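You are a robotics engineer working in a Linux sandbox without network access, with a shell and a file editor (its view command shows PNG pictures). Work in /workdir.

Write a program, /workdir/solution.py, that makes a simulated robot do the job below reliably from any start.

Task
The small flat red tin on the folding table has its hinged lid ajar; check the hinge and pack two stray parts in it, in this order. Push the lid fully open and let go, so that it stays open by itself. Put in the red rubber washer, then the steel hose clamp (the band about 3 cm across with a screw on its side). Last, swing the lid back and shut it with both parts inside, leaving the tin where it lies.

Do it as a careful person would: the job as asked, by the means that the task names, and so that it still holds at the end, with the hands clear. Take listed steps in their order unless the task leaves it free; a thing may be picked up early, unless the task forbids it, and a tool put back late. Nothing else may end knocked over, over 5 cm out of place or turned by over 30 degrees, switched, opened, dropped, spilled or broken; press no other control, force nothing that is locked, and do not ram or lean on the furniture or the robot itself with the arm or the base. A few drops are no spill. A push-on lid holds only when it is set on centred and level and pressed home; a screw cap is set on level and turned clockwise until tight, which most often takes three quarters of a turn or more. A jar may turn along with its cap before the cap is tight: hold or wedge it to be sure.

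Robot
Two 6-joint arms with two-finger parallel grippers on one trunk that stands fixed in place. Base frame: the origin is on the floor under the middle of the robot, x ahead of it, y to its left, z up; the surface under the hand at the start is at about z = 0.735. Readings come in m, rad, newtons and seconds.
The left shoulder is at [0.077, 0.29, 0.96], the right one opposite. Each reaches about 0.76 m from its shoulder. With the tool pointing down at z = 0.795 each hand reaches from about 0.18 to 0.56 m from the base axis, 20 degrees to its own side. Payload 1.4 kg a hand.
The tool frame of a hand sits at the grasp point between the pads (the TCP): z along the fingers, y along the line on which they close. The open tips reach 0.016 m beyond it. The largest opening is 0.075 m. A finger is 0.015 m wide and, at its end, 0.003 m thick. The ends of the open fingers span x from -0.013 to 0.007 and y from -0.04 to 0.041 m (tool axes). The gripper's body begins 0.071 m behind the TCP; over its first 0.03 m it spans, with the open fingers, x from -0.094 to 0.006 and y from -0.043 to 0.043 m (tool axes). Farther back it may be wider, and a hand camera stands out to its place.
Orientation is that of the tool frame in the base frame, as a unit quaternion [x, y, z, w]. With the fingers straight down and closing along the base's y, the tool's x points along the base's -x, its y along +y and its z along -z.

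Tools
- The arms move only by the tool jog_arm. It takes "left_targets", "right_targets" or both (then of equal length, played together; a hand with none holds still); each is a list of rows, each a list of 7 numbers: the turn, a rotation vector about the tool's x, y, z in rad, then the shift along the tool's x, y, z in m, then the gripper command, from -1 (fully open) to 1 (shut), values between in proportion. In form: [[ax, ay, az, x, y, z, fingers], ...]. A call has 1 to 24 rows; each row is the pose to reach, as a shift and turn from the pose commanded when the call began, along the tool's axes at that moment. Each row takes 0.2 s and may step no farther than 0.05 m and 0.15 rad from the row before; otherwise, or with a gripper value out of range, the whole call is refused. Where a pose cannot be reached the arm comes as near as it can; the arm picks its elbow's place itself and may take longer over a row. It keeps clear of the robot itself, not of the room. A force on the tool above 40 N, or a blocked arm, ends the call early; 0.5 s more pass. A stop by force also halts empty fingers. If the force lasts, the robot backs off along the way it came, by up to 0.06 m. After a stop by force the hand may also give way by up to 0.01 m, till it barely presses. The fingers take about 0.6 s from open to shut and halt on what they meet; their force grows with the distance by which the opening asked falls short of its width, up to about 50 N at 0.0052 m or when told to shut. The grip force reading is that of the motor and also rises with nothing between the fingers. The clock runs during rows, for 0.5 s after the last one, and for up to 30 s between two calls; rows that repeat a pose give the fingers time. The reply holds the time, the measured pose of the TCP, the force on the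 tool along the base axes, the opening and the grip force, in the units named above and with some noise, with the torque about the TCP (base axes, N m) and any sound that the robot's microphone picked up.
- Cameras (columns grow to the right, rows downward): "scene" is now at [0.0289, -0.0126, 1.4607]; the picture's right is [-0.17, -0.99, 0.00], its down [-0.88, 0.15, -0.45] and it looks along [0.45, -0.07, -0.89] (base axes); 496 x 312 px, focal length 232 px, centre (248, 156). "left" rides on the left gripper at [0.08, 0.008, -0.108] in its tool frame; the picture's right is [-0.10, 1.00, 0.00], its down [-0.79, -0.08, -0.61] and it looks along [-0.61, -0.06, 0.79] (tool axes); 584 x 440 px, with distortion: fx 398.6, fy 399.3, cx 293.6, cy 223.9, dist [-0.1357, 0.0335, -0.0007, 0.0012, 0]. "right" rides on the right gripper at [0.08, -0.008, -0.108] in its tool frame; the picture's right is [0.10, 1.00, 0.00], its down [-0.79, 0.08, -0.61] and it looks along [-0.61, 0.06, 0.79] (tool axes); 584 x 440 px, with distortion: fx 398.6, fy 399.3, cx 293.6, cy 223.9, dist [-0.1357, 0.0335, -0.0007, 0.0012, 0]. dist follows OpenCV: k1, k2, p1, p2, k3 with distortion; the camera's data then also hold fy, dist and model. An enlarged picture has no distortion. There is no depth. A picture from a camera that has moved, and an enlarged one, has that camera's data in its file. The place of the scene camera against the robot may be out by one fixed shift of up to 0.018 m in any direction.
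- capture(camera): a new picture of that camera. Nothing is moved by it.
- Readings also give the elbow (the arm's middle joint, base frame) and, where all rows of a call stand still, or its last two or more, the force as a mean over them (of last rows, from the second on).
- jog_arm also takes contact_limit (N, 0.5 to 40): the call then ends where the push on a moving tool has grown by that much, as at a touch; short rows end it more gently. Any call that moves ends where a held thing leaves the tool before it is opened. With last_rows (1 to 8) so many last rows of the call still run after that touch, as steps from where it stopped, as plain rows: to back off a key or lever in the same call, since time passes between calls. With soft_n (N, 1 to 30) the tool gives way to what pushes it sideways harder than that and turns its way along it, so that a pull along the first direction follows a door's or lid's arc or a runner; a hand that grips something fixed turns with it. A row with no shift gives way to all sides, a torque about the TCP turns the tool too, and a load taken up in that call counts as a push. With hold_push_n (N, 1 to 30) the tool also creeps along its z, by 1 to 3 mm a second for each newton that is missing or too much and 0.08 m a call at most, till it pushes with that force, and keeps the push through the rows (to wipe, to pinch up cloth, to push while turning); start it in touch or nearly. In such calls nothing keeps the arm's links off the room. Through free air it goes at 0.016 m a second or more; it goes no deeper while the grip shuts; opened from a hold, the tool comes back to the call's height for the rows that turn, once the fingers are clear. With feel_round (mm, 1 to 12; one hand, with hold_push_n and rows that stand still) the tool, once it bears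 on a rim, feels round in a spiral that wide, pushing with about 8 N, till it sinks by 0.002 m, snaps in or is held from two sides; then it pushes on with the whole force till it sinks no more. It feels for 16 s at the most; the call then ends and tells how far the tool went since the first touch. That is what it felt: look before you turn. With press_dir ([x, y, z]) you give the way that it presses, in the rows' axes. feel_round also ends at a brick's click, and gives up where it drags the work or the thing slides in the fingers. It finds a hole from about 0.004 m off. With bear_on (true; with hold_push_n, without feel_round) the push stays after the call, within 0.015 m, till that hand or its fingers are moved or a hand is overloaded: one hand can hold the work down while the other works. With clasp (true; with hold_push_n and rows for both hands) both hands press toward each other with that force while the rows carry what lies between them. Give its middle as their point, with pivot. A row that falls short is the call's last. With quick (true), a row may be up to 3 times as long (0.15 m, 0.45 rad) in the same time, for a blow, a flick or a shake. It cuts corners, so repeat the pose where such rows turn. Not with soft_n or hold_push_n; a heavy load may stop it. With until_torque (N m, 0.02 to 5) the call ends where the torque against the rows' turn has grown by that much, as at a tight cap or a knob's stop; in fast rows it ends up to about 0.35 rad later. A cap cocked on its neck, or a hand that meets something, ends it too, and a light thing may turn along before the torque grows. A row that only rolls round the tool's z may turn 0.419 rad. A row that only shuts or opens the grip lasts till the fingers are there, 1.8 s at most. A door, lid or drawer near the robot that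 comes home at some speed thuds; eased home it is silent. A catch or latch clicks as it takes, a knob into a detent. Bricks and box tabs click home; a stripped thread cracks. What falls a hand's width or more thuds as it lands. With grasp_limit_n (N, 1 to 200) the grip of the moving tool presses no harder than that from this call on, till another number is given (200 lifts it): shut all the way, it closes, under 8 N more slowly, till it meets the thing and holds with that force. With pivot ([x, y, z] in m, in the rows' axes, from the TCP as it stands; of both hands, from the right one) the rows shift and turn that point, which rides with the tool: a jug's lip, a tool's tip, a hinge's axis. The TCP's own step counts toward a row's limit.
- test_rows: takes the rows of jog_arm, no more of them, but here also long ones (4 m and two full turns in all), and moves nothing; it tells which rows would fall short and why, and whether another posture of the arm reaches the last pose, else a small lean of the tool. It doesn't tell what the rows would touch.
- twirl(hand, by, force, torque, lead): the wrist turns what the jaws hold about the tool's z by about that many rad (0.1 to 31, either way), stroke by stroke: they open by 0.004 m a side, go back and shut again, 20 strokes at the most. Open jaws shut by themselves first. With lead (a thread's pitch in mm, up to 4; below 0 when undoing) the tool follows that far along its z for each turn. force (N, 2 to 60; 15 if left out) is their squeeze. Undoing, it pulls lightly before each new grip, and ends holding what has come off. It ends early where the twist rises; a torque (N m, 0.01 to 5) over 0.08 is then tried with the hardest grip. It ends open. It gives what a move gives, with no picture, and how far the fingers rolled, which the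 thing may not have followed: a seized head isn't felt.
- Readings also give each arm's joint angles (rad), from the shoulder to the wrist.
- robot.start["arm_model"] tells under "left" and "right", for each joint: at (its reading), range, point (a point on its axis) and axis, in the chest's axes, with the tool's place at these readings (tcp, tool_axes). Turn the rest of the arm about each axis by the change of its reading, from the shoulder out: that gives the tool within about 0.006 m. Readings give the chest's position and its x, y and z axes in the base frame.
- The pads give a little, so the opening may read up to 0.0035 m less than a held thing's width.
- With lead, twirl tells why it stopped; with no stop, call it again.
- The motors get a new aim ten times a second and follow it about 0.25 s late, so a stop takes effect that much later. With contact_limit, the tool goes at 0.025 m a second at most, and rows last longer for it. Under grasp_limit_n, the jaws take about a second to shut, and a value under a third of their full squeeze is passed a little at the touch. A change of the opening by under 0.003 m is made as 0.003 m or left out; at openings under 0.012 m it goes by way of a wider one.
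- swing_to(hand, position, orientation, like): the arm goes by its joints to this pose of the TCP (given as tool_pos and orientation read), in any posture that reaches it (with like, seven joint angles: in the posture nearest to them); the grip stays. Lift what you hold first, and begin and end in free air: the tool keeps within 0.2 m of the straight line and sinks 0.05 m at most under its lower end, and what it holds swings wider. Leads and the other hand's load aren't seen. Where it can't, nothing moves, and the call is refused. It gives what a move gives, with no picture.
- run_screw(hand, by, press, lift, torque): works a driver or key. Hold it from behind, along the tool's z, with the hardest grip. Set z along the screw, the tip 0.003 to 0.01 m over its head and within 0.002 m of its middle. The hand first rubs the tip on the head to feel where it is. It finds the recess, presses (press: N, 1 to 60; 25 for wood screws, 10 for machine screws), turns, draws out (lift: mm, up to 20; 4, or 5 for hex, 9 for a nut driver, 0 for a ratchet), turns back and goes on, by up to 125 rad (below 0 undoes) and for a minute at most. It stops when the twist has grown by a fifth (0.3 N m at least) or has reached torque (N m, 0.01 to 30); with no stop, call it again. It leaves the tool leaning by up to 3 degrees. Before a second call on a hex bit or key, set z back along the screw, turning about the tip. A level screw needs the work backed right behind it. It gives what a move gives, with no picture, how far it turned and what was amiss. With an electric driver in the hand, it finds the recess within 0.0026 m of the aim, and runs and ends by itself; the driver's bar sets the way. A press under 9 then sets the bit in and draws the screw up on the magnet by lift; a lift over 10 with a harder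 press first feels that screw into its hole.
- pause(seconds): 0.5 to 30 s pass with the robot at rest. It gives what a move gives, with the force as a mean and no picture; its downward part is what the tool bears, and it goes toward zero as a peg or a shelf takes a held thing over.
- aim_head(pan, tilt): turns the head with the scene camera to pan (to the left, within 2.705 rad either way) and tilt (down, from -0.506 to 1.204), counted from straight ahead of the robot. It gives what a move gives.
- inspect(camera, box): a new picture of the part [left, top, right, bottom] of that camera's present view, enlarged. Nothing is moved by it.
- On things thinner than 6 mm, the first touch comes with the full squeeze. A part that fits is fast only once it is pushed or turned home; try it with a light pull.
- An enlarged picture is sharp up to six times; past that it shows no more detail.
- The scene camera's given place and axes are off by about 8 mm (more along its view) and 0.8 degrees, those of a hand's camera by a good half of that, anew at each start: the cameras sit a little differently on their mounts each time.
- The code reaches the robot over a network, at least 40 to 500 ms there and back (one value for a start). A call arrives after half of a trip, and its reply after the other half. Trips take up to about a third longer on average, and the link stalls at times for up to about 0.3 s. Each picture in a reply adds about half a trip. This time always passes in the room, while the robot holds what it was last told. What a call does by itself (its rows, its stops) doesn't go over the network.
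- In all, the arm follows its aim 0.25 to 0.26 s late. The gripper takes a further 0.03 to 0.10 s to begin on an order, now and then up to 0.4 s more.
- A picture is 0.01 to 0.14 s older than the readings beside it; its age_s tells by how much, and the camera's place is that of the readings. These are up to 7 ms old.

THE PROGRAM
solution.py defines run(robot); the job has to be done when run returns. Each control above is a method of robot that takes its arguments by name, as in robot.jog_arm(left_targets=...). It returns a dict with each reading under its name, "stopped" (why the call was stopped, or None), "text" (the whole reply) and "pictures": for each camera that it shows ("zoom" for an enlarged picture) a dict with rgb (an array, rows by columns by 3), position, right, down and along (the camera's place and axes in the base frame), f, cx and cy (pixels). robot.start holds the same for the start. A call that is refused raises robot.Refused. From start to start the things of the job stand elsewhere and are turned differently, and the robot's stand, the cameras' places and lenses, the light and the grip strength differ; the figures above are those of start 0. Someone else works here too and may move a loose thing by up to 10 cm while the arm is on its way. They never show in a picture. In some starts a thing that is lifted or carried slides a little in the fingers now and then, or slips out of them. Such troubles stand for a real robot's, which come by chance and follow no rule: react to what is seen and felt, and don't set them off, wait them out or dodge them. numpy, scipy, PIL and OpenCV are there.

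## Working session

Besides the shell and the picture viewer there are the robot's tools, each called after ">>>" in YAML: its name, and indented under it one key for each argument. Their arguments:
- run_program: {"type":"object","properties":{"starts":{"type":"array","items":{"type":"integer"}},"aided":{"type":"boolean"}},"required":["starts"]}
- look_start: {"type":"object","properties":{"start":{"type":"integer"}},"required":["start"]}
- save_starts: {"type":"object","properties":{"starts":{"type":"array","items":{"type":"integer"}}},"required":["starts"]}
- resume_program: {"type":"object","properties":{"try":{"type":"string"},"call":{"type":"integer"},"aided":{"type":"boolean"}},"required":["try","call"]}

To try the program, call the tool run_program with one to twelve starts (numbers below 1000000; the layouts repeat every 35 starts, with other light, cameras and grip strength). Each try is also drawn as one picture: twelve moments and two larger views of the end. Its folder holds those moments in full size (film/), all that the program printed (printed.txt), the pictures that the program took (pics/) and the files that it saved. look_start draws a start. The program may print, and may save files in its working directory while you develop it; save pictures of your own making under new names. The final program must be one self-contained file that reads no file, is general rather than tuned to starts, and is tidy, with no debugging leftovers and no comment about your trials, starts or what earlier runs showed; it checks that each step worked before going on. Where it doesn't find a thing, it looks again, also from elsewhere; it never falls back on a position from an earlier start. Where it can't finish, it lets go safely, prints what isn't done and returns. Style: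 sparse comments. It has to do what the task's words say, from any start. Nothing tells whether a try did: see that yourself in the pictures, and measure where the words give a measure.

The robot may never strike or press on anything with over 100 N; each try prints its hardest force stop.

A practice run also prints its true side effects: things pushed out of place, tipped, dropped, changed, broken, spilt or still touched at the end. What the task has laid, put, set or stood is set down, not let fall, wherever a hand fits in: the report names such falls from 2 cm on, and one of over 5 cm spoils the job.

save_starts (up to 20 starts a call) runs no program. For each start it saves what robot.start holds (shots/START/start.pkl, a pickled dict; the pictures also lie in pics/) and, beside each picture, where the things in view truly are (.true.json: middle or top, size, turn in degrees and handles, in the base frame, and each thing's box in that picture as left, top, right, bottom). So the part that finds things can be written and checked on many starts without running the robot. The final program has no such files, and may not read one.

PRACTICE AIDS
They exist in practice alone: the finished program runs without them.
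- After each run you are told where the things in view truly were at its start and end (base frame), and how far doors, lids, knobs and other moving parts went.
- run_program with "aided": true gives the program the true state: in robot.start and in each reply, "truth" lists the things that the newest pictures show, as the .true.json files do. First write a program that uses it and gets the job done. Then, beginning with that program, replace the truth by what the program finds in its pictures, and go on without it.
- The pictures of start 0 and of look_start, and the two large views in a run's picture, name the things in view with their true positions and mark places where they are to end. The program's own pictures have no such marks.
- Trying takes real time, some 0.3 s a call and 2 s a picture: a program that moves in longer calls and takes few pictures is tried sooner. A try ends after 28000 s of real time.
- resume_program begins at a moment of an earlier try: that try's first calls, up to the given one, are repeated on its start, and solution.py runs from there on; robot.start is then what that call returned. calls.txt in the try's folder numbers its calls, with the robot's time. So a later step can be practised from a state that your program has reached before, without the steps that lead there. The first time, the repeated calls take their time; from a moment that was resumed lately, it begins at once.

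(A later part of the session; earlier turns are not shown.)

>>> run_program:
  starts: [36,24,26,29,73,19,25,30]
  aided: true

```text
start 36: the program ran to its end; ended at 386 s after 163 calls; force stops 0; side effects: none; picture: runs/025_start36/film.png
truly, at the start (base frame, m): red tin lid middle [0.354, 0.059, 0.781], turned to 44.7 degrees (shut 0.0, open 130.0); new washer middle [0.337, 0.216, 0.738], turned 34.0 degrees; hose clamp tin middle [0.355, 0.047, 0.744], turned 6.0 degrees; hose clamp middle [0.385, 0.238, 0.739], turned 29.0 degrees; rubber eraser block middle [0.365, -0.116, 0.747], turned -10.0 degrees; rubber stopper middle [0.363, -0.149, 0.746], turned 0.0 degrees; square key middle [0.386, -0.134, 0.742], turned -101.0 degrees; dark nut middle [0.398, -0.133, 0.741], turned 0.0 degrees; steel coupler middle [0.402, -0.152, 0.744], turned 0.0 degrees; brass slug middle [0.414, -0.135, 0.741], turned 0.0 degrees; flux brush middle [0.427, -0.095, 0.741], turned 3.0 degrees; carpenter pencil middle [0.429, -0.125, 0.741], turned -18.0 degrees; rubber washer middle [0.43, -0.15, 0.74], turned 0.0 degrees; large socket middle [0.449, -0.151, 0.748], turned 0.0 degrees; yellow pencil middle [0.512, -0.091, 0.744], turned -177.0 degrees; green cap middle [0.374, -0.269, 0.744], turned 0.0 degrees
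truly, at the end (base frame, m): red tin lid middle [0.354, 0.048, 0.755], turned to -0.0 degrees (shut 0.0, open 130.0); hose clamp tin middle [0.354, 0.048, 0.744], turned 6.0 degrees; left tool box latch middle [0.307, -0.435, 0.924], turned to 84.0 degrees (shut 0.0, open 100.0); screw packet middle [0.419, -0.404, 0.825], turned 4.0 degrees; parts dish middle [0.422, -0.415, 0.83], turned 1.0 degrees; cotter pin middle [0.439, -0.43, 0.822], turned 13.0 degrees; bagged brass nuts middle [0.428, -0.472, 0.825], turned 1.0 degrees; torch tip box middle [0.423, -0.407, 0.778], turned 0.0 degrees; green cap middle [0.374, -0.269, 0.744], turned 0.0 degrees; bagged slip washers middle [0.422, -0.531, 0.826], turned 6.0 degrees; rivet sachet middle [0.537, -0.425, 0.845], turned -98.0 degrees; putty tub lid middle [0.538, -0.421, 0.841], turned 0.0 degrees; sealant can cap middle [0.53, -0.527, 0.908], turned 0.0 degrees; pocket screwdriver middle [0.433, -0.257, 0.744], turned -4.0 degrees; fittings box middle [0.42, -0.5, 0.775], turned 0.0 degrees; steel spacer middle [0.447, -0.275, 0.741], turned 0.0 degrees
truly, parts that move: red tin lid turns from 0 (shut) to 130 (open) degrees: 44.7 at the start, -0 to 130 on the way, -0 at the end; left tool box latch turns from 0 (shut) to 100 (open) degrees: 84 at the start, 84 to 84 on the way, 84 at the end; large roller wheel turns from 0 (shut) to 360 (open) degrees: 0.7 at the start, 0.7 to 0.7 on the way, 0.7 at the end
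Done: both parts are in the tin and its lid is shut.
t 385 cpu 63 calls 164

start 24: the program ran to its end; ended at 331 s after 161 calls; force stops 0; side effects: none; picture: runs/025_start24/film.png
truly, at the start (base frame, m): red tin lid middle [0.376, -0.023, 0.781], turned to 45.0 degrees (shut 0.0, open 130.0); new washer middle [0.29, 0.217, 0.738], turned 129.0 degrees; hose clamp tin middle [0.375, -0.034, 0.744], turned -5.0 degrees; hose clamp middle [0.452, 0.222, 0.739], turned 3.0 degrees; rubber eraser block middle [0.365, -0.116, 0.747], turned -10.0 degrees; rubber stopper middle [0.363, -0.149, 0.746], turned 0.0 degrees; square key middle [0.386, -0.134, 0.742], turned -101.0 degrees; dark nut middle [0.398, -0.133, 0.741], turned 0.0 degrees; steel coupler middle [0.402, -0.152, 0.744], turned 0.0 degrees; brass slug middle [0.414, -0.135, 0.741], turned 0.0 degrees; carpenter pencil middle [0.429, -0.125, 0.741], turned -18.0 degrees; flux brush middle [0.427, -0.095, 0.741], turned 3.0 degrees; rubber washer middle [0.43, -0.15, 0.74], turned 0.0 degrees; large socket middle [0.449, -0.151, 0.748], turned 0.0 degrees; green cap middle [0.374, -0.269, 0.744], turned 0.0 degrees; pocket screwdriver middle [0.433, -0.257, 0.744], turned -4.0 degrees
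truly, at the end (base frame, m): red tin lid middle [0.377, -0.033, 0.755], turned to -0.0 degrees (shut 0.0, open 130.0); new washer middle [0.354, -0.034, 0.742], turned 108.0 degrees; hose clamp tin middle [0.377, -0.033, 0.744], turned -4.0 degrees; hose clamp middle [0.399, -0.037, 0.743], turned -77.0 degrees; left tool box latch middle [0.307, -0.435, 0.924], turned to 84.0 degrees (shut 0.0, open 100.0); screw packet middle [0.419, -0.404, 0.825], turned 4.0 degrees; parts dish middle [0.422, -0.415, 0.83], turned 1.0 degrees; cotter pin middle [0.439, -0.43, 0.822], turned 13.0 degrees; bagged brass nuts middle [0.428, -0.472, 0.825], turned 1.0 degrees; torch tip box middle [0.423, -0.407, 0.778], turned 0.0 degrees; green cap middle [0.374, -0.269, 0.744], turned 0.0 degrees; bagged slip washers middle [0.422, -0.531, 0.826], turned 6.0 degrees; rivet sachet middle [0.537, -0.425, 0.845], turned -98.0 degrees; putty tub lid middle [0.538, -0.421, 0.841], turned 0.0 degrees; pocket screwdriver middle [0.433, -0.257, 0.744], turned -4.0 degrees; sealant can cap middle [0.53, -0.527, 0.908], turned 0.0 degrees
truly, parts that move: red tin lid turns from 0 (shut) to 130 (open) degrees: 45 at the start, -0 to 130 on the way, -0 at the end; left tool box latch turns from 0 (shut) to 100 (open) degrees: 84 at the start, 84 to 84 on the way, 84 at the end; large roller wheel turns from 0 (shut) to 360 (open) degrees: 0.7 at the start, 0.7 to 0.7 on the way, 0.7 at the end
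Done: both parts are in the tin and its lid is shut.
t 331 cpu 62 calls 162

start 26: the program ran to its end; ended at 312 s after 133 calls; force stops 0; side effects: none; picture: runs/025_start26/film.png
truly, at the start (base frame, m): red tin lid middle [0.376, -0.123, 0.781], turned to 45.0 degrees (shut 0.0, open 130.0); new washer middle [0.355, 0.113, 0.738], turned -166.0 degrees; hose clamp tin middle [0.375, -0.134, 0.744], turned -5.0 degrees; hose clamp middle [0.295, -0.002, 0.739], turned 109.0 degrees; rubber stopper middle [0.363, -0.249, 0.746], turned 0.0 degrees; rubber eraser block middle [0.365, -0.216, 0.747], turned -10.0 degrees; square key middle [0.386, -0.234, 0.742], turned -101.0 degrees; steel coupler middle [0.402, -0.252, 0.744], turned 0.0 degrees; dark nut middle [0.398, -0.233, 0.741], turned 0.0 degrees; brass slug middle [0.414, -0.235, 0.741], turned 0.0 degrees; rubber washer middle [0.43, -0.25, 0.74], turned 0.0 degrees; carpenter pencil middle [0.429, -0.225, 0.741], turned -18.0 degrees; green cap middle [0.374, -0.369, 0.744], turned 0.0 degrees; large socket middle [0.449, -0.251, 0.748], turned 0.0 degrees; flux brush middle [0.427, -0.195, 0.741], turned 3.0 degrees; pocket screwdriver middle [0.433, -0.357, 0.744], turned -4.0 degrees
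truly, at the end (base frame, m): red tin lid middle [0.367, -0.109, 0.755], turned to -0.0 degrees (shut 0.0, open 130.0); hose clamp tin middle [0.367, -0.109, 0.744], turned -4.0 degrees; hose clamp middle [0.306, 0.047, 0.739], turned 107.0 degrees; left tool box latch middle [0.307, -0.535, 0.924], turned to 84.0 degrees (shut 0.0, open 100.0); green cap middle [0.374, -0.369, 0.744], turned 0.0 degrees; parts dish middle [0.422, -0.515, 0.83], turned 1.0 degrees; rubber stopper middle [0.363, -0.249, 0.746], turned 0.0 degrees; pocket screwdriver middle [0.433, -0.357, 0.744], turned -4.0 degrees; steel coupler middle [0.402, -0.252, 0.744], turned 0.0 degrees; cotter pin middle [0.439, -0.53, 0.822], turned 13.0 degrees; rubber eraser block middle [0.365, -0.216, 0.747], turned -10.0 degrees; square key middle [0.386, -0.234, 0.742], turned -101.0 degrees; steel ferrule middle [0.445, -0.346, 0.742], turned 0.0 degrees; dark nut middle [0.398, -0.233, 0.741], turned 0.0 degrees; steel spacer middle [0.447, -0.375, 0.741], turned 0.0 degrees; brass slug middle [0.414, -0.235, 0.741], turned 0.0 degrees
truly, parts that move: red tin lid turns from 0 (shut) to 130 (open) degrees: 45 at the start, -0 to 45 on the way, -0 at the end; left tool box latch turns from 0 (shut) to 100 (open) degrees: 84 at the start, 84 to 84 on the way, 84 at the end; large roller wheel turns from 0 (shut) to 360 (open) degrees: 0.7 at the start, 0.7 to 0.7 on the way, 0.7 at the end
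Backing off: the hand did not come to rest on the tin
Backing off: there is no room for the hands at the lid
Backing off: there is no room for the hands at the lid
Backing off: there is no room for the hands at the lid
Backing off: there is no room for the hands at the lid
Backing off: there is no room for the hands at the lid
Backing off: there is no room for the hands at the lid
Backing off: there is no room for the hands at the lid
Backing off: there is no room for the hands at the lid
Backing off: there is no room for the hands at the lid
Not done: open the lid, put in the washer, put in the hose clamp, shut the lid
t 150 cpu 201 calls 134

start 29: the program ran to its end; ended at 307 s after 160 calls; force stops 0; side effects: none; picture: runs/025_start29/film.png
truly, at the start (base frame, m): red tin lid middle [0.409, -0.054, 0.781], turned to 44.7 degrees (shut 0.0, open 130.0); new washer middle [0.44, 0.112, 0.738], turned 79.0 degrees; hose clamp tin middle [0.41, -0.066, 0.744], turned 5.0 degrees; hose clamp middle [0.525, -0.051, 0.739], turned 152.0 degrees; flapper chain middle [0.515, 0.038, 0.738], turned -90.0 degrees; rubber eraser block middle [0.415, -0.216, 0.747], turned -10.0 degrees; rubber stopper middle [0.413, -0.249, 0.746], turned 0.0 degrees; square key middle [0.436, -0.234, 0.742], turned -101.0 degrees; dark nut middle [0.448, -0.233, 0.741], turned 0.0 degrees; steel coupler middle [0.452, -0.252, 0.744], turned 0.0 degrees; brass slug middle [0.464, -0.235, 0.741], turned 0.0 degrees; flux brush middle [0.477, -0.195, 0.741], turned 3.0 degrees; toilet flapper middle [0.588, 0.04, 0.754], turned -23.0 degrees; carpenter pencil middle [0.479, -0.225, 0.741], turned -18.0 degrees; rubber washer middle [0.48, -0.25, 0.74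], turned 0.0 degrees; large socket middle [0.499, -0.251, 0.748], turned 0.0 degrees
truly, at the end (base frame, m): red tin lid middle [0.411, -0.064, 0.755], turned to -0.0 degrees (shut 0.0, open 130.0); new washer middle [0.387, -0.064, 0.742], turned 71.0 degrees; hose clamp tin middle [0.411, -0.064, 0.744], turned 4.0 degrees; hose clamp middle [0.434, -0.063, 0.743], turned 102.0 degrees; left tool box latch middle [0.357, -0.535, 0.924], turned to 84.0 degrees (shut 0.0, open 100.0); green cap middle [0.424, -0.369, 0.744], turned 0.0 degrees; rubber stopper middle [0.413, -0.249, 0.746], turned 0.0 degrees; parts dish middle [0.472, -0.515, 0.83], turned 1.0 degrees; rubber eraser block middle [0.415, -0.216, 0.747], turned -10.0 degrees; pocket screwdriver middle [0.483, -0.357, 0.744], turned -4.0 degrees; steel coupler middle [0.452, -0.252, 0.744], turned 0.0 degrees; square key middle [0.436, -0.234, 0.742], turned -101.0 degrees; dark nut middle [0.448, -0.233, 0.741], turned 0.0 degrees; brass slug middle [0.464, -0.235, 0.741], turned 0.0 degrees; steel ferrule middle [0.495, -0.346, 0.742], turned 0.0 degrees; rubber washer middle [0.48, -0.25, 0.74], turned 0.0 degrees
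truly, parts that move: red tin lid turns from 0 (shut) to 130 (open) degrees: 44.7 at the start, -0 to 130 on the way, -0 at the end; left tool box latch turns from 0 (shut) to 100 (open) degrees: 84 at the start, 84 to 84 on the way, 84 at the end; large roller wheel turns from 0 (shut) to 360 (open) degrees: 0.7 at the start, 0.7 to 0.7 on the way, 0.7 at the end
Done: both parts are in the tin and its lid is shut.
t 307 cpu 59 calls 161

start 73: the program ran to its end; ended at 378 s after 227 calls; force stops 0; side effects: none; picture: runs/025_start73/film.png
truly, at the start (base frame, m): red tin lid middle [0.376, -0.073, 0.781], turned to 45.0 degrees (shut 0.0, open 130.0); new washer middle [0.367, 0.145, 0.738], turned -85.0 degrees; hose clamp tin middle [0.375, -0.084, 0.744], turned -5.0 degrees; hose clamp middle [0.356, -0.006, 0.739], turned 167.0 degrees; pocket screwdriver middle [0.433, -0.307, 0.744], turned -4.0 degrees; green cap middle [0.374, -0.319, 0.744], turned 0.0 degrees; rubber stopper middle [0.363, -0.199, 0.746], turned 0.0 degrees; steel coupler middle [0.402, -0.202, 0.744], turned 0.0 degrees; steel ferrule middle [0.445, -0.296, 0.742], turned 0.0 degrees; large socket middle [0.449, -0.201, 0.748], turned 0.0 degrees; bright nut middle [0.362, -0.339, 0.741], turned 0.0 degrees; rubber washer middle [0.43, -0.2, 0.74], turned 0.0 degrees; square key middle [0.386, -0.184, 0.742], turned -101.0 degrees; dark nut middle [0.398, -0.183, 0.741], turned 0.0 degrees; brass slug middle [0.414, -0.185, 0.741], turned 0.0 degrees; rubber eraser block middle [0.365, -0.166, 0.747], turned -10.0 degrees
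truly, at the end (base frame, m): red tin lid middle [0.379, -0.018, 0.781], turned to 130.0 degrees (shut 0.0, open 130.0); new washer middle [0.352, -0.078, 0.742], turned -54.0 degrees; hose clamp tin middle [0.377, -0.08, 0.744], turned -2.0 degrees; left tool box latch middle [0.307, -0.485, 0.924], turned to 84.0 degrees (shut 0.0, open 100.0); screw packet middle [0.419, -0.454, 0.825], turned 4.0 degrees; parts dish middle [0.422, -0.465, 0.83], turned 1.0 degrees; cotter pin middle [0.439, -0.48, 0.822], turned 13.0 degrees; green cap middle [0.374, -0.319, 0.744], turned 0.0 degrees; pocket screwdriver middle [0.433, -0.307, 0.744], turned -4.0 degrees; bagged brass nuts middle [0.428, -0.522, 0.825], turned 1.0 degrees; rubber stopper middle [0.363, -0.199, 0.746], turned 0.0 degrees; steel spacer middle [0.447, -0.325, 0.741], turned 0.0 degrees; steel ferrule middle [0.445, -0.296, 0.742], turned 0.0 degrees; steel coupler middle [0.402, -0.202, 0.744], turned 0.0 degrees; rubber eraser block middle [0.365, -0.166, 0.747], turned -10.0 degrees; putty tub lid middle [0.538, -0.471, 0.841], turned 0.0 degrees
truly, parts that move: red tin lid turns from 0 (shut) to 130 (open) degrees: 45 at the start, 44.7 to 130 on the way, 130 at the end; left tool box latch turns from 0 (shut) to 100 (open) degrees: 84 at the start, 84 to 84 on the way, 84 at the end; large roller wheel turns from 0 (shut) to 360 (open) degrees: 0.7 at the start, 0.7 to 0.7 on the way, 0.7 at the end
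Backing off: the other hand lost its hold on the tin
Backing off: the hose clamp is not where it was
Backing off: no hand can reach the hose clamp
Backing off: no hand can reach the hose clamp
Backing off: no hand can reach the hose clamp
Backing off: no hand can reach the hose clamp
Backing off: no hand can reach the hose clamp
Backing off: no hand can reach the hose clamp
Backing off: no hand can reach the hose clamp
Backing off: no hand can reach the hose clamp
Not done: put in the hose clamp, shut the lid
t 262 cpu 142 calls 228

start 19: the program ran to its end; ended at 298 s after 158 calls; force stops 0; side effects: none; picture: runs/025_start19/film.png
truly, at the start (base frame, m): red tin lid middle [0.383, -0.028, 0.781], turned to 44.7 degrees (shut 0.0, open 130.0); new washer middle [0.459, 0.124, 0.738], turned -10.0 degrees; hose clamp tin middle [0.384, -0.016, 0.744], turned 173.0 degrees; hose clamp middle [0.51, -0.016, 0.739], turned 26.0 degrees; rubber eraser block middle [0.415, -0.166, 0.747], turned -10.0 degrees; rubber stopper middle [0.413, -0.199, 0.746], turned 0.0 degrees; square key middle [0.436, -0.184, 0.742], turned -101.0 degrees; steel coupler middle [0.452, -0.202, 0.744], turned 0.0 degrees; dark nut middle [0.448, -0.183, 0.741], turned 0.0 degrees; brass slug middle [0.464, -0.185, 0.741], turned 0.0 degrees; carpenter pencil middle [0.479, -0.175, 0.741], turned -18.0 degrees; rubber washer middle [0.48, -0.2, 0.74], turned 0.0 degrees; flux brush middle [0.477, -0.145, 0.741], turned 3.0 degrees; large socket middle [0.499, -0.201, 0.748], turned 0.0 degrees; green cap middle [0.424, -0.319, 0.744], turned 0.0 degrees; pocket screwdriver middle [0.483, -0.307, 0.744], turned -4.0 degrees
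truly, at the end (base frame, m): red tin lid middle [0.384, -0.018, 0.755], turned to -0.0 degrees (shut 0.0, open 130.0); new washer middle [0.361, -0.019, 0.742], turned -30.0 degrees; hose clamp tin middle [0.384, -0.018, 0.744], turned 174.0 degrees; left tool box latch middle [0.357, -0.485, 0.924], turned to 84.0 degrees (shut 0.0, open 100.0); parts dish middle [0.472, -0.465, 0.83], turned 1.0 degrees; green cap middle [0.424, -0.319, 0.744], turned 0.0 degrees; cotter pin middle [0.489, -0.48, 0.822], turned 13.0 degrees; pocket screwdriver middle [0.483, -0.307, 0.744], turned -4.0 degrees; bagged brass nuts middle [0.478, -0.522, 0.825], turned 1.0 degrees; rubber stopper middle [0.413, -0.199, 0.746], turned 0.0 degrees; steel ferrule middle [0.495, -0.296, 0.742], turned 0.0 degrees; steel coupler middle [0.452, -0.202, 0.744], turned 0.0 degrees; rubber eraser block middle [0.415, -0.166, 0.747], turned -10.0 degrees; square key middle [0.436, -0.184, 0.742], turned -101.0 degrees; dark nut middle [0.448, -0.183, 0.741], turned 0.0 degrees; brass slug middle [0.464, -0.185, 0.741], turned 0.0 degrees
truly, parts that move: red tin lid turns from 0 (shut) to 130 (open) degrees: 44.7 at the start, -0 to 130 on the way, -0 at the end; left tool box latch turns from 0 (shut) to 100 (open) degrees: 84 at the start, 84 to 84 on the way, 84 at the end; large roller wheel turns from 0 (shut) to 360 (open) degrees: 0.7 at the start, 0.7 to 0.7 on the way, 0.7 at the end
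Done: both parts are in the tin and its lid is shut.
t 298 cpu 61 calls 159

start 25: the program ran to its end; ended at 304 s after 163 calls; force stops 0; side effects: none; picture: runs/025_start25/film.png
truly, at the start (base frame, m): red tin lid middle [0.393, -0.037, 0.781], turned to 44.7 degrees (shut 0.0, open 130.0); new washer middle [0.399, 0.099, 0.738], turned 94.0 degrees; hose clamp tin middle [0.397, -0.026, 0.744], turned 158.0 degrees; hose clamp middle [0.499, -0.028, 0.739], turned 113.0 degrees; rubber eraser block middle [0.415, -0.166, 0.747], turned -10.0 degrees; rubber stopper middle [0.413, -0.199, 0.746], turned 0.0 degrees; square key middle [0.436, -0.184, 0.742], turned -101.0 degrees; dark nut middle [0.448, -0.183, 0.741], turned 0.0 degrees; steel coupler middle [0.452, -0.202, 0.744], turned 0.0 degrees; brass slug middle [0.464, -0.185, 0.741], turned 0.0 degrees; carpenter pencil middle [0.479, -0.175, 0.741], turned -18.0 degrees; flux brush middle [0.477, -0.145, 0.741], turned 3.0 degrees; rubber washer middle [0.48, -0.2, 0.74], turned 0.0 degrees; large socket middle [0.499, -0.201, 0.748], turned 0.0 degrees; green cap middle [0.424, -0.319, 0.744], turned 0.0 degrees; pocket screwdriver middle [0.483, -0.307, 0.744], turned -4.0 degrees
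truly, at the end (base frame, m): red tin lid middle [0.397, -0.028, 0.755], turned to -0.0 degrees (shut 0.0, open 130.0); new washer middle [0.374, -0.026, 0.742], turned 75.0 degrees; hose clamp tin middle [0.397, -0.028, 0.744], turned 159.0 degrees; hose clamp middle [0.424, -0.029, 0.743], turned 86.0 degrees; left tool box latch middle [0.357, -0.485, 0.924], turned to 84.0 degrees (shut 0.0, open 100.0); parts dish middle [0.472, -0.465, 0.83], turned 1.0 degrees; green cap middle [0.424, -0.319, 0.744], turned 0.0 degrees; bagged brass nuts middle [0.478, -0.522, 0.825], turned 1.0 degrees; pocket screwdriver middle [0.483, -0.307, 0.744], turned -4.0 degrees; rubber stopper middle [0.413, -0.199, 0.746], turned 0.0 degrees; steel spacer middle [0.497, -0.325, 0.741], turned 0.0 degrees; steel ferrule middle [0.495, -0.296, 0.742], turned 0.0 degrees; steel coupler middle [0.452, -0.202, 0.744], turned 0.0 degrees; rubber eraser block middle [0.415, -0.166, 0.747], turned -10.0 degrees; square key middle [0.436, -0.184, 0.742], turned -101.0 degrees; dark nut middle [0.448, -0.183, 0.741], turned 0.0 degrees
truly, parts that move: red tin lid turns from 0 (shut) to 130 (open) degrees: 44.7 at the start, -0 to 130 on the way, -0 at the end; left tool box latch turns from 0 (shut) to 100 (open) degrees: 84 at the start, 84 to 84 on the way, 84 at the end; large roller wheel turns from 0 (shut) to 360 (open) degrees: 0.7 at the start, 0.7 to 0.7 on the way, 0.7 at the end
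Done: both parts are in the tin and its lid is shut.
t 304 cpu 61 calls 164

start 30: the program ran to its end; ended at 346 s after 166 calls; force stops 0; side effects: none; picture: runs/025_start30/film.png
truly, at the start (base frame, m): red tin lid middle [0.416, -0.016, 0.781], turned to 44.7 degrees (shut 0.0, open 130.0); new washer middle [0.365, 0.208, 0.738], turned 40.0 degrees; hose clamp tin middle [0.426, -0.022, 0.744], turned 58.0 degrees; hose clamp middle [0.548, 0.172, 0.739], turned -170.0 degrees; rubber eraser block middle [0.465, -0.166, 0.747], turned -10.0 degrees; rubber stopper middle [0.463, -0.199, 0.746], turned 0.0 degrees; square key middle [0.486, -0.184, 0.742], turned -101.0 degrees; dark nut middle [0.498, -0.183, 0.741], turned 0.0 degrees; steel coupler middle [0.502, -0.202, 0.744], turned 0.0 degrees; brass slug middle [0.514, -0.185, 0.741], turned 0.0 degrees; flux brush middle [0.527, -0.145, 0.741], turned 3.0 degrees; carpenter pencil middle [0.529, -0.175, 0.741], turned -18.0 degrees; rubber washer middle [0.53, -0.2, 0.74], turned 0.0 degrees; large socket middle [0.549, -0.201, 0.748], turned 0.0 degrees; green cap middle [0.474, -0.319, 0.744], turned 0.0 degrees; pocket screwdriver middle [0.533, -0.307, 0.744], turned -4.0 degrees
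truly, at the end (base frame, m): red tin lid middle [0.424, -0.022, 0.755], turned to -0.0 degrees (shut 0.0, open 130.0); hose clamp tin middle [0.424, -0.022, 0.744], turned 58.0 degrees; left tool box latch middle [0.407, -0.485, 0.924], turned to 84.0 degrees (shut 0.0, open 100.0); parts dish middle [0.522, -0.465, 0.83], turned 1.0 degrees; green cap middle [0.474, -0.319, 0.744], turned 0.0 degrees; rubber stopper middle [0.463, -0.199, 0.746], turned 0.0 degrees; pocket screwdriver middle [0.533, -0.307, 0.744], turned -4.0 degrees; rubber eraser block middle [0.465, -0.166, 0.747], turned -10.0 degrees; steel coupler middle [0.502, -0.202, 0.744], turned 0.0 degrees; square key middle [0.486, -0.184, 0.742], turned -101.0 degrees; steel ferrule middle [0.545, -0.296, 0.742], turned 0.0 degrees; dark nut middle [0.498, -0.183, 0.741], turned 0.0 degrees; brass slug middle [0.514, -0.185, 0.741], turned 0.0 degrees; rubber washer middle [0.53, -0.2, 0.74], turned 0.0 degrees; large socket middle [0.549, -0.201, 0.748], turned 0.0 degrees; carpenter pencil middle [0.529, -0.175, 0.741], turned -18.0 degrees
truly, parts that move: red tin lid turns from 0 (shut) to 130 (open) degrees: 44.7 at the start, -0 to 130 on the way, -0 at the end; large roller wheel turns from 0 (shut) to 360 (open) degrees: 0.7 at the start, 0.7 to 0.7 on the way, 0.7 at the end; left tool box latch turns from 0 (shut) to 100 (open) degrees: 84 at the start, 84 to 84 on the way, 84 at the end
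Done: both parts are in the tin and its lid is shut.
t 346 cpu 61 calls 167
```

```bash
cd /workdir; ls; ls dev dev/src; wc -l dev/src/*.py; cat dev/lg.sh
```

```text
dev
pics
runs
shots
solution.py
start0
dev:
a1.py
a10.py
a11.py
a12.py
a13.py
a14.py
a15.py
a2.py
a3.py
a4.py
a5.py
a6.py
a7.py
a8.py
a9.py
base.py
build.py
c1.py
c2.py
c3.py
coll.pkl
d1.pkl
d1.py
data.py
ed.py
f1.py
f2.py
f3.py
g1.py
g2.py
grid.py
h1.py
h2.py
h3.py
h4.py
h5.py
h6.py
hook.py
kin.py
lg.sh
lib0.py
m0.png
m1.png
m2.png
mont.py
mont2.py
o1.txt
o2.txt
obs.pkl
off.py
sol.py
src
src_v1
src_v2
src_v3
t1.py
t10.py
t11.py
t2.py
t3.py
t4.py
t5.py
t6.py
t7.py
t8.py
t9.py
tab.py
tinfit.py
v.png
v1.py
v2.py
v3.py
v4.py
x_aided.py
x_lid.py
x_q.py
x_shape.py
x_survey.py

dev/src:
01_geometry.py
02_model.py
03_parts.py
04_arm.py
05_plan.py
06_job.py
  246 dev/src/01_geometry.py
  286 dev/src/02_model.py
  126 dev/src/03_parts.py
  144 dev/src/04_arm.py
  220 dev/src/05_plan.py
  333 dev/src/06_job.py
 1355 total
#!/bin/bash
# brief log
for r in "$@"; do echo "== $r"; grep -v -e '^  grip' -e '^  found' -e '^   fit' /workdir/runs/$r/log.txt | sed -e "s/\[('step.*)\] (/(/" -e 's/np.float[0-9]*//g' | grep -e FAILED -e '>>' -e '!!' -e lidplan -e '^carry' ${EXTRA:+-e "$EXTRA"} | cut -c1-190; done
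```

```bash
cd /workdir; cat dev/src/05_plan.py
```

```text
# ---------------------------------------------------------------- planning

def shortfall(value, least, wanted):
    """A cost that is 0 from the wanted value up, 1 at the least, and steep under it."""
    lack = np.maximum(wanted - value, 0) / (wanted - least)
    return lack**2 + 30 * np.maximum(lack - 1, 0)


def awkwardness(name, q):
    """The cost of a run of postures for coming near a joint's end or the robot's own deck, for stretching and for leaning."""
    p, R, chain = links(SIDES[name], q)
    deck = norm(np.maximum(arm_balls(p, R, chain)[..., ::2] - DECK_EDGE, 0)) - BALL_RADII
    return (shortfall(joint_room(q).min(0), 0.03, 0.2) + shortfall(deck.min((0, -1)), 0.035, 0.05)
            + shortfall(q[..., 2].min(0), 0.5, 1.0) + shortfall(-R[..., 2, 2].max(0), 0.53, 0.77))


def lid_contact(shape, angle, opening, radius, x):
    """Where (in the tin's frame) a hand of this turned shape touches the lid, and how slanted that contact is."""
    axes, sign = lid_axes(angle), 1 if opening else -1
    along, out, up = np.moveaxis(shape @ axes.T, -1, 0)

    def offset(radius, x):
        over = (out + radius < LID_LENGTH) & (out + radius > 0) & (np.abs(along + x) < TIN_HALF[0])
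        face = np.where(out + radius > LID_LENGTH - 0.004, LID_INSIDE, 0.002) if opening else LID_OUTSIDE
        return sign * np.where(over, sign * (face - up), 0.1).min(-1, keepdims=True)

    slant = np.hypot((offset(radius - 0.002, x) - offset(radius + 0.008, x)) / 0.01,
                     (offset(radius, x - 0.005) - offset(radius, x + 0.005)) / 0.01)
    return HINGE + x * axes[0] + radius * axes[1] + offset(radius, x) * axes[2], slant[..., 0]


class LidPlan:
    """Searches for a way to push the lid to an angle with one hand while, if need be, the other holds the tin down.

    A push is a row of lean, turn, place along the hinge, and the share of the lid's turn that the hand follows.
    A hold is a row of lean, turn, and the fingertips' place on the tin.
    """
    POINTS, RADII = hand_shape(0.0)
    PUSHING = np.vstack([POINTS[RADII == 0] - TIP * UP, finger_edges(0.07, 0.0015)])
    RESTING = np.vstack([finger_edges(0.03, 0.001), list(product(np.linspace(-0.0042, 0.0065, 11), [-0.0028, 0, 0.0028], [0]))])
    PUSHES = np.array([[-0.9, -0.9, -7, -0.045, 0.0], [0.9, 0.9, 7, 0.045, 0.6]])
    HOLDS = np.array([[-0.9, -0.9, -7, -0.062, -0.038], [0.9, 0.9, 7, 0.062, 0.0]])

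    def __init__(self, model, ground, contents, last, random):
        self.model, self.ground, self.contents, self.random = model, ground, contents, random
        self.first, self.last, self.opening = model.tin.lid, last, last > model.tin.lid

    def headroom(self, points):
        """How far a hand stays from the table and from what stands round the tin."""
        free = np.minimum(self.ground.clearance(self.model.tin.world(points)), points[..., 2] - 0.015) - self.RADII
        return np.where(beyond_wall(points) + self.RADII > 0.008, free, 1.0).min(-1)

    def touching(self, push, angle, gap=0.0):
        """The tool's pose when the fingers touch the lid at this angle, or are a gap short of it; and the slant."""
        tin = self.model.tin
        R = turn(tin.axes[:, 0] * push[..., 4:] * ((self.first + self.last) / 2 - angle)) @ leaning(push)
        radii = ([45, 72, 105], [0.057, 0.062, 0.059]) if self.opening else ([40, 100], [0.052, 0.059])
        shape = placed(self.PUSHING, np.zeros(3), tin.axes.T @ R)
        tip, slant = lid_contact(shape, angle, self.opening, np.interp(angle / DEG, *radii), push[..., 3:4])
        return tin.world(tip + lid_axes(angle)[2] * (-gap if self.opening else gap)) - TIP * R[..., 2], R, slant

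    def resting(self, hold):
        """The tool's pose when the fingers are lowered onto the tin, and how slanted that contact is."""
        tin, R, spot = self.model.tin, leaning(hold), hold[..., [3, 4, 4]] * [1, 1, 0]
        edges = placed(self.RESTING, spot, tin.axes.T @ R)

        def height(x, y):
            on_rim = np.abs(beyond_wall(edges + [x, y, 0]) + 0.0006) < 0.0008
            return (np.where(on_rim, TIN_HEIGHT, TIN_FLOOR) - edges[..., 2]).max(-1)

        z = height(0, 0)
        steps = np.array([(0.003, 0), (-0.003, 0), (0, 0.003), (0, -0.003), (0, -0.005 if self.opening else 0.005)])
        slant = np.max([np.abs(height(*step) - z) / norm(step) for step in steps], 0)
        return tin.world(spot + z[..., None] * UP) - TIP * R[..., 2], R, slant

    def rate_holds(self, name, holds):
        tin = self.model.tin
        p, R, slant = self.resting(holds)
        p = np.array([p, p + 0.01 * UP - 0.035 * R[..., 2], p + 0.01 * UP - BACK_OFF * R[..., 2]])
        points, q = tin.local(placed(self.POINTS, p[:2], R)), self.model.joints(name, p, R)
        last = self.last if self.opening else self.last - 6 * DEG
        lid = (lid_distance(points, self.first, last) - self.RADII).min((0, 2))
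        cost = (1.7 * shortfall(-slant, -0.75, 0) + (points[0, :, 0, 2] > 0.011) + shortfall(lid, 0.004, 0.012)
                + shortfall(self.headroom(points[0]), 0.0, 0.012) + awkwardness(name, q))
        for part in self.contents:
            cost += shortfall(norm(points[0] - tin.local(part.place)).min(-1) - part.reach, 0.003, 0.01)
        return cost, q[0]

    def rate_pushes(self, name, pushes):
        angles = np.r_[self.first, np.linspace(self.first, self.last, 4)]
        poses = [self.touching(pushes, angle, gap) for angle, gap in zip(angles, [LEAD_IN, 0, 0, 0, 0])]
        p, R, slants = map(np.array, zip(*poses))
        points, bulky = self.model.tin.local(placed(self.POINTS, p, R)), self.RADII > 0
        backed = self.model.joints(name, p[[0, -1]] - BACK_OFF * R[[0, -1], ..., 2], R[[0, -1]])
        q = np.vstack([self.model.joints(name, p, R), backed])
        bulk = np.min([(lid_distance(at[:, bulky], angle, angle) - self.RADII[bulky]).min(-1)
                       for at, angle in zip(points, angles)], 0)
        cost = (slants.max(0) ** 2 + shortfall(bulk, 0.005, 0.015) + awkwardness(name, q)
                + shortfall(self.headroom(points).min(0), 0.0, 0.015) + 0.3 * (pushes[:, 3] / 0.044) ** 2 + pushes[:, 4] ** 2
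                + shortfall((wall_distance(points) - self.RADII).min((0, 2)), 0.002, 0.003))
        lifted = backed + 0.25 * np.array([0, -1, 0, 1, 0, 0])
        return cost, np.swapaxes(np.vstack([q[[0, 2, 3, 4]], lifted]), 0, 1)

    def some(self, name, bounds, rate):
        """The better ones of many random rows that the arm can take up."""
        rows = self.random.uniform(*bounds, (12000, 5))
        rows = rows[joint_room(self.model.joints(name, self.model.tin.origin + 0.04 * UP, leaning(rows))) > -0.15][:2500]
        return rows[np.argsort(rate(name, rows)[0])[:250]] if len(rows) else bounds

    def varied(self, rows, bounds, scale):
        steps = self.random.normal(0, scale, (12, *rows.shape)) * np.minimum(bounds[1] - bounds[0], 3)
        return np.clip(np.vstack([rows, *(rows + steps * self.random.uniform(0, 1, steps.shape))]), *bounds)

    def alone(self, name):
        pushes = self.some(name, self.PUSHES, self.rate_pushes)
        for scale in (0.1, 0.05, 0.02):
            pushes = self.varied(pushes[:12], self.PUSHES, scale)
            cost = self.rate_pushes(name, pushes)[0]
            pushes = pushes[cost.argsort()]
        return cost.min(), name, pushes[0], None, None

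    def together(self, pusher, holder):
        pushes, holds = self.some(pusher, self.PUSHES, self.rate_pushes), self.some(holder, self.HOLDS, self.rate_holds)
        for scale in (0.15, 0.12, 0.1, 0.08, 0.06, 0.04, 0.03, 0.02):
            push_cost, moving = self.rate_pushes(pusher, pushes)
            hold_cost, still = self.rate_holds(holder, holds)
            # The robot keeps its arms apart by their readings, which are off from where they truly are.
            as_read = arm_gaps(arm_balls(*links(SIDES[holder], still)), arm_balls(*links(SIDES[pusher], moving)))
            gaps = np.minimum(as_read, arm_gaps(self.model.balls(holder, still), self.model.balls(pusher, moving)))
            cost = (hold_cost[:, None] + push_cost + 2 * shortfall(gaps, 0.014, 0.042)
                    + ((holds[:, 3:4] - pushes[:, 3]) / 0.06) ** 2)
            best = cost.min(1).argsort()[:10]
            holds = self.varied(holds[best], self.HOLDS, scale)
            pushes = self.varied(pushes[cost.argmin(1)[best]], self.PUSHES, scale)
        return cost.min(), pusher, pushes[0], holder, holds[0]

    def best(self):
        if self.opening or self.last > 0:
            return min(self.together("left", "right"), self.together("right", "left"), key=lambda plan: plan[0])
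        return min(map(self.alone, SIDES), key=lambda plan: plan[0])


class CarryPlan:
    """Chooses a hand, its axes and a low way to take a part to one of some spots. The jaws close level."""
    LEANS, YAWS = np.meshgrid(np.arange(-40, 41, 10) * DEG, np.arange(0, 360, 10) * DEG, indexing="ij")
    AXES = turn(YAWS[..., None] * UP) @ turn(LEANS[..., None] * [0, 1, 0]) @ DOWN
    PAD = np.array([[x, 0, TIP - depth] for depth in np.arange(0, 0.016, 0.001)
                    for x in np.arange(0.0065, -0.0047 - 0.88 * depth, -0.001)])

    def __init__(self, model, ground, part, others):
        self.model, self.ground, self.part, self.others = model, ground, part, others
        self.points, self.radii = hand_shape(part.jaws)

    def grasping(self, spot, R):
        """The tool's place with the fingertips down on the surface and the pads' middles on a part at this spot."""
        pad = placed(self.PAD, np.zeros(3), R)
        lowest = pad[..., 2].min(-1, keepdims=True)
        touching = pad[..., 2:] < lowest[..., None] + self.part.height
        return spot - np.concatenate([(pad[..., :2] * touching).sum(-2) / touching.sum(-2), lowest], -1)

    def clearance(self, points, radii):
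        tin = self.model.tin
        local = tin.local(points)
        free = [self.ground.clearance(points), wall_distance(local), lid_distance(local, tin.lid, tin.lid),
                np.where(radii > 0, local[..., 2] - 0.02, 1), *(other.distance(points) for other in self.others)]
        return (np.min(free, 0) - radii).min(-1)

    def rate(self, name, spot):
        R = self.AXES
        p = self.grasping(spot, R)
        p = np.array([p, p - 0.025 * R[..., 2], p - BACK_OFF * R[..., 2], p + 0.03 * UP])
        q = self.model.joints(name, p, R)
        cost = awkwardness(name, q) + 0.5 * (self.LEANS / 0.7) ** 2
        near = cost < 10
        cost[near] += shortfall(self.clearance(placed(self.points, p[:, near], R[near]), self.radii).min(0), 0.002, 0.012)
        return cost, q[0, ..., 5]

    def rate_pick(self, name):
        tin, part = self.model.tin, self.part
        cost, roll = self.rate(name, part.place)
        eye = self.grasping(part.place, self.AXES) + self.AXES @ (self.model.mounts[name][0] - LOOK_FROM * UP)
        sight = lid_distance(tin.local(np.linspace(part.place, eye, 20)), tin.lid, tin.lid).min(0)
        askew = np.sin(self.YAWS - part.facing) ** 2 * (part.reach > part.radius)
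        return cost + 2 * np.clip(1 - sight / 0.015, 0, 1) + 2 * askew, roll

    def best(self, spots, jitter):
        """The cost, the hand, its axes at the part, and its pose at the chosen one of these (spot, cost) pairs."""
        options = []
        for name in SIDES:
            pick, roll = self.rate_pick(name)
            for spot, extra in spots:
                put, last_roll = self.rate(name, spot)
                put += sum(shortfall(other.distance(spot) - self.part.reach, 0.002, 0.012) for other in self.others)
                cost = extra + (pick + jitter)[:, :, None] + put[:, None] + 0.3 * (roll[:, :, None] - last_roll[:, None]) ** 2
                lean, first, last = np.unravel_index(cost.argmin(), cost.shape)
                R, last_R = self.AXES[lean, [first, last]]
                options.append((cost.min(), name, R, (self.grasping(spot, last_R), last_R), spot))
        options = [(cost + self.way(name, (self.grasping(self.part.place, R), R), end)[0], name, R, end, spot)
                   for cost, name, R, end, spot in sorted(options, key=lambda option: option[0])[:5]]
        return min(options, key=lambda option: option[0])

    def way(self, name, start, end):
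        """Postures from one pose to above the other: straight, or round an end of the tin, and as low as is safe."""
        tin, (first, R), (last, last_R) = self.model.tin, start, end
        a, b = tin.local(first), tin.local(last)
        options = []
        for x, lift in product([None, -0.115, 0.115, -0.14, 0.14], [0.03, 0.045, 0.065, 0.1]):
            detour = [] if x is None else [[x, a[1], a[2]], [x, b[1], b[2]]]
            corners = np.vstack([first, tin.world(np.array([a, *detour, b])) + lift * UP])
            legs = [np.linspace(p, q, int(norm(q - p) / 0.012) + 2)[1:] for p, q in zip(corners, corners[1:])]
            angle = turn_of(last_R @ R.T)
            level = np.vstack(legs[1:])
            count = max(len(level), int(norm(angle) / 0.08))
            level = level[np.linspace(0, len(level) - 1, count).round().astype(int)]
            share = np.r_[np.zeros(len(legs[0])), np.linspace(0, 1, count)]
            p, axes = np.vstack([legs[0], level]), turn(share[:, None] * angle) @ R
            q = self.model.joints(name, p, axes)
            free = self.clearance(placed(self.points, p, axes), self.radii)[len(legs[0]):]
            options.append((shortfall(free.min(), 0.004, 0.011) + 0.5 * awkwardness(name, q) + 15 * lift + 0.01 * count, q))
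        return min(options, key=lambda option: option[0])
```

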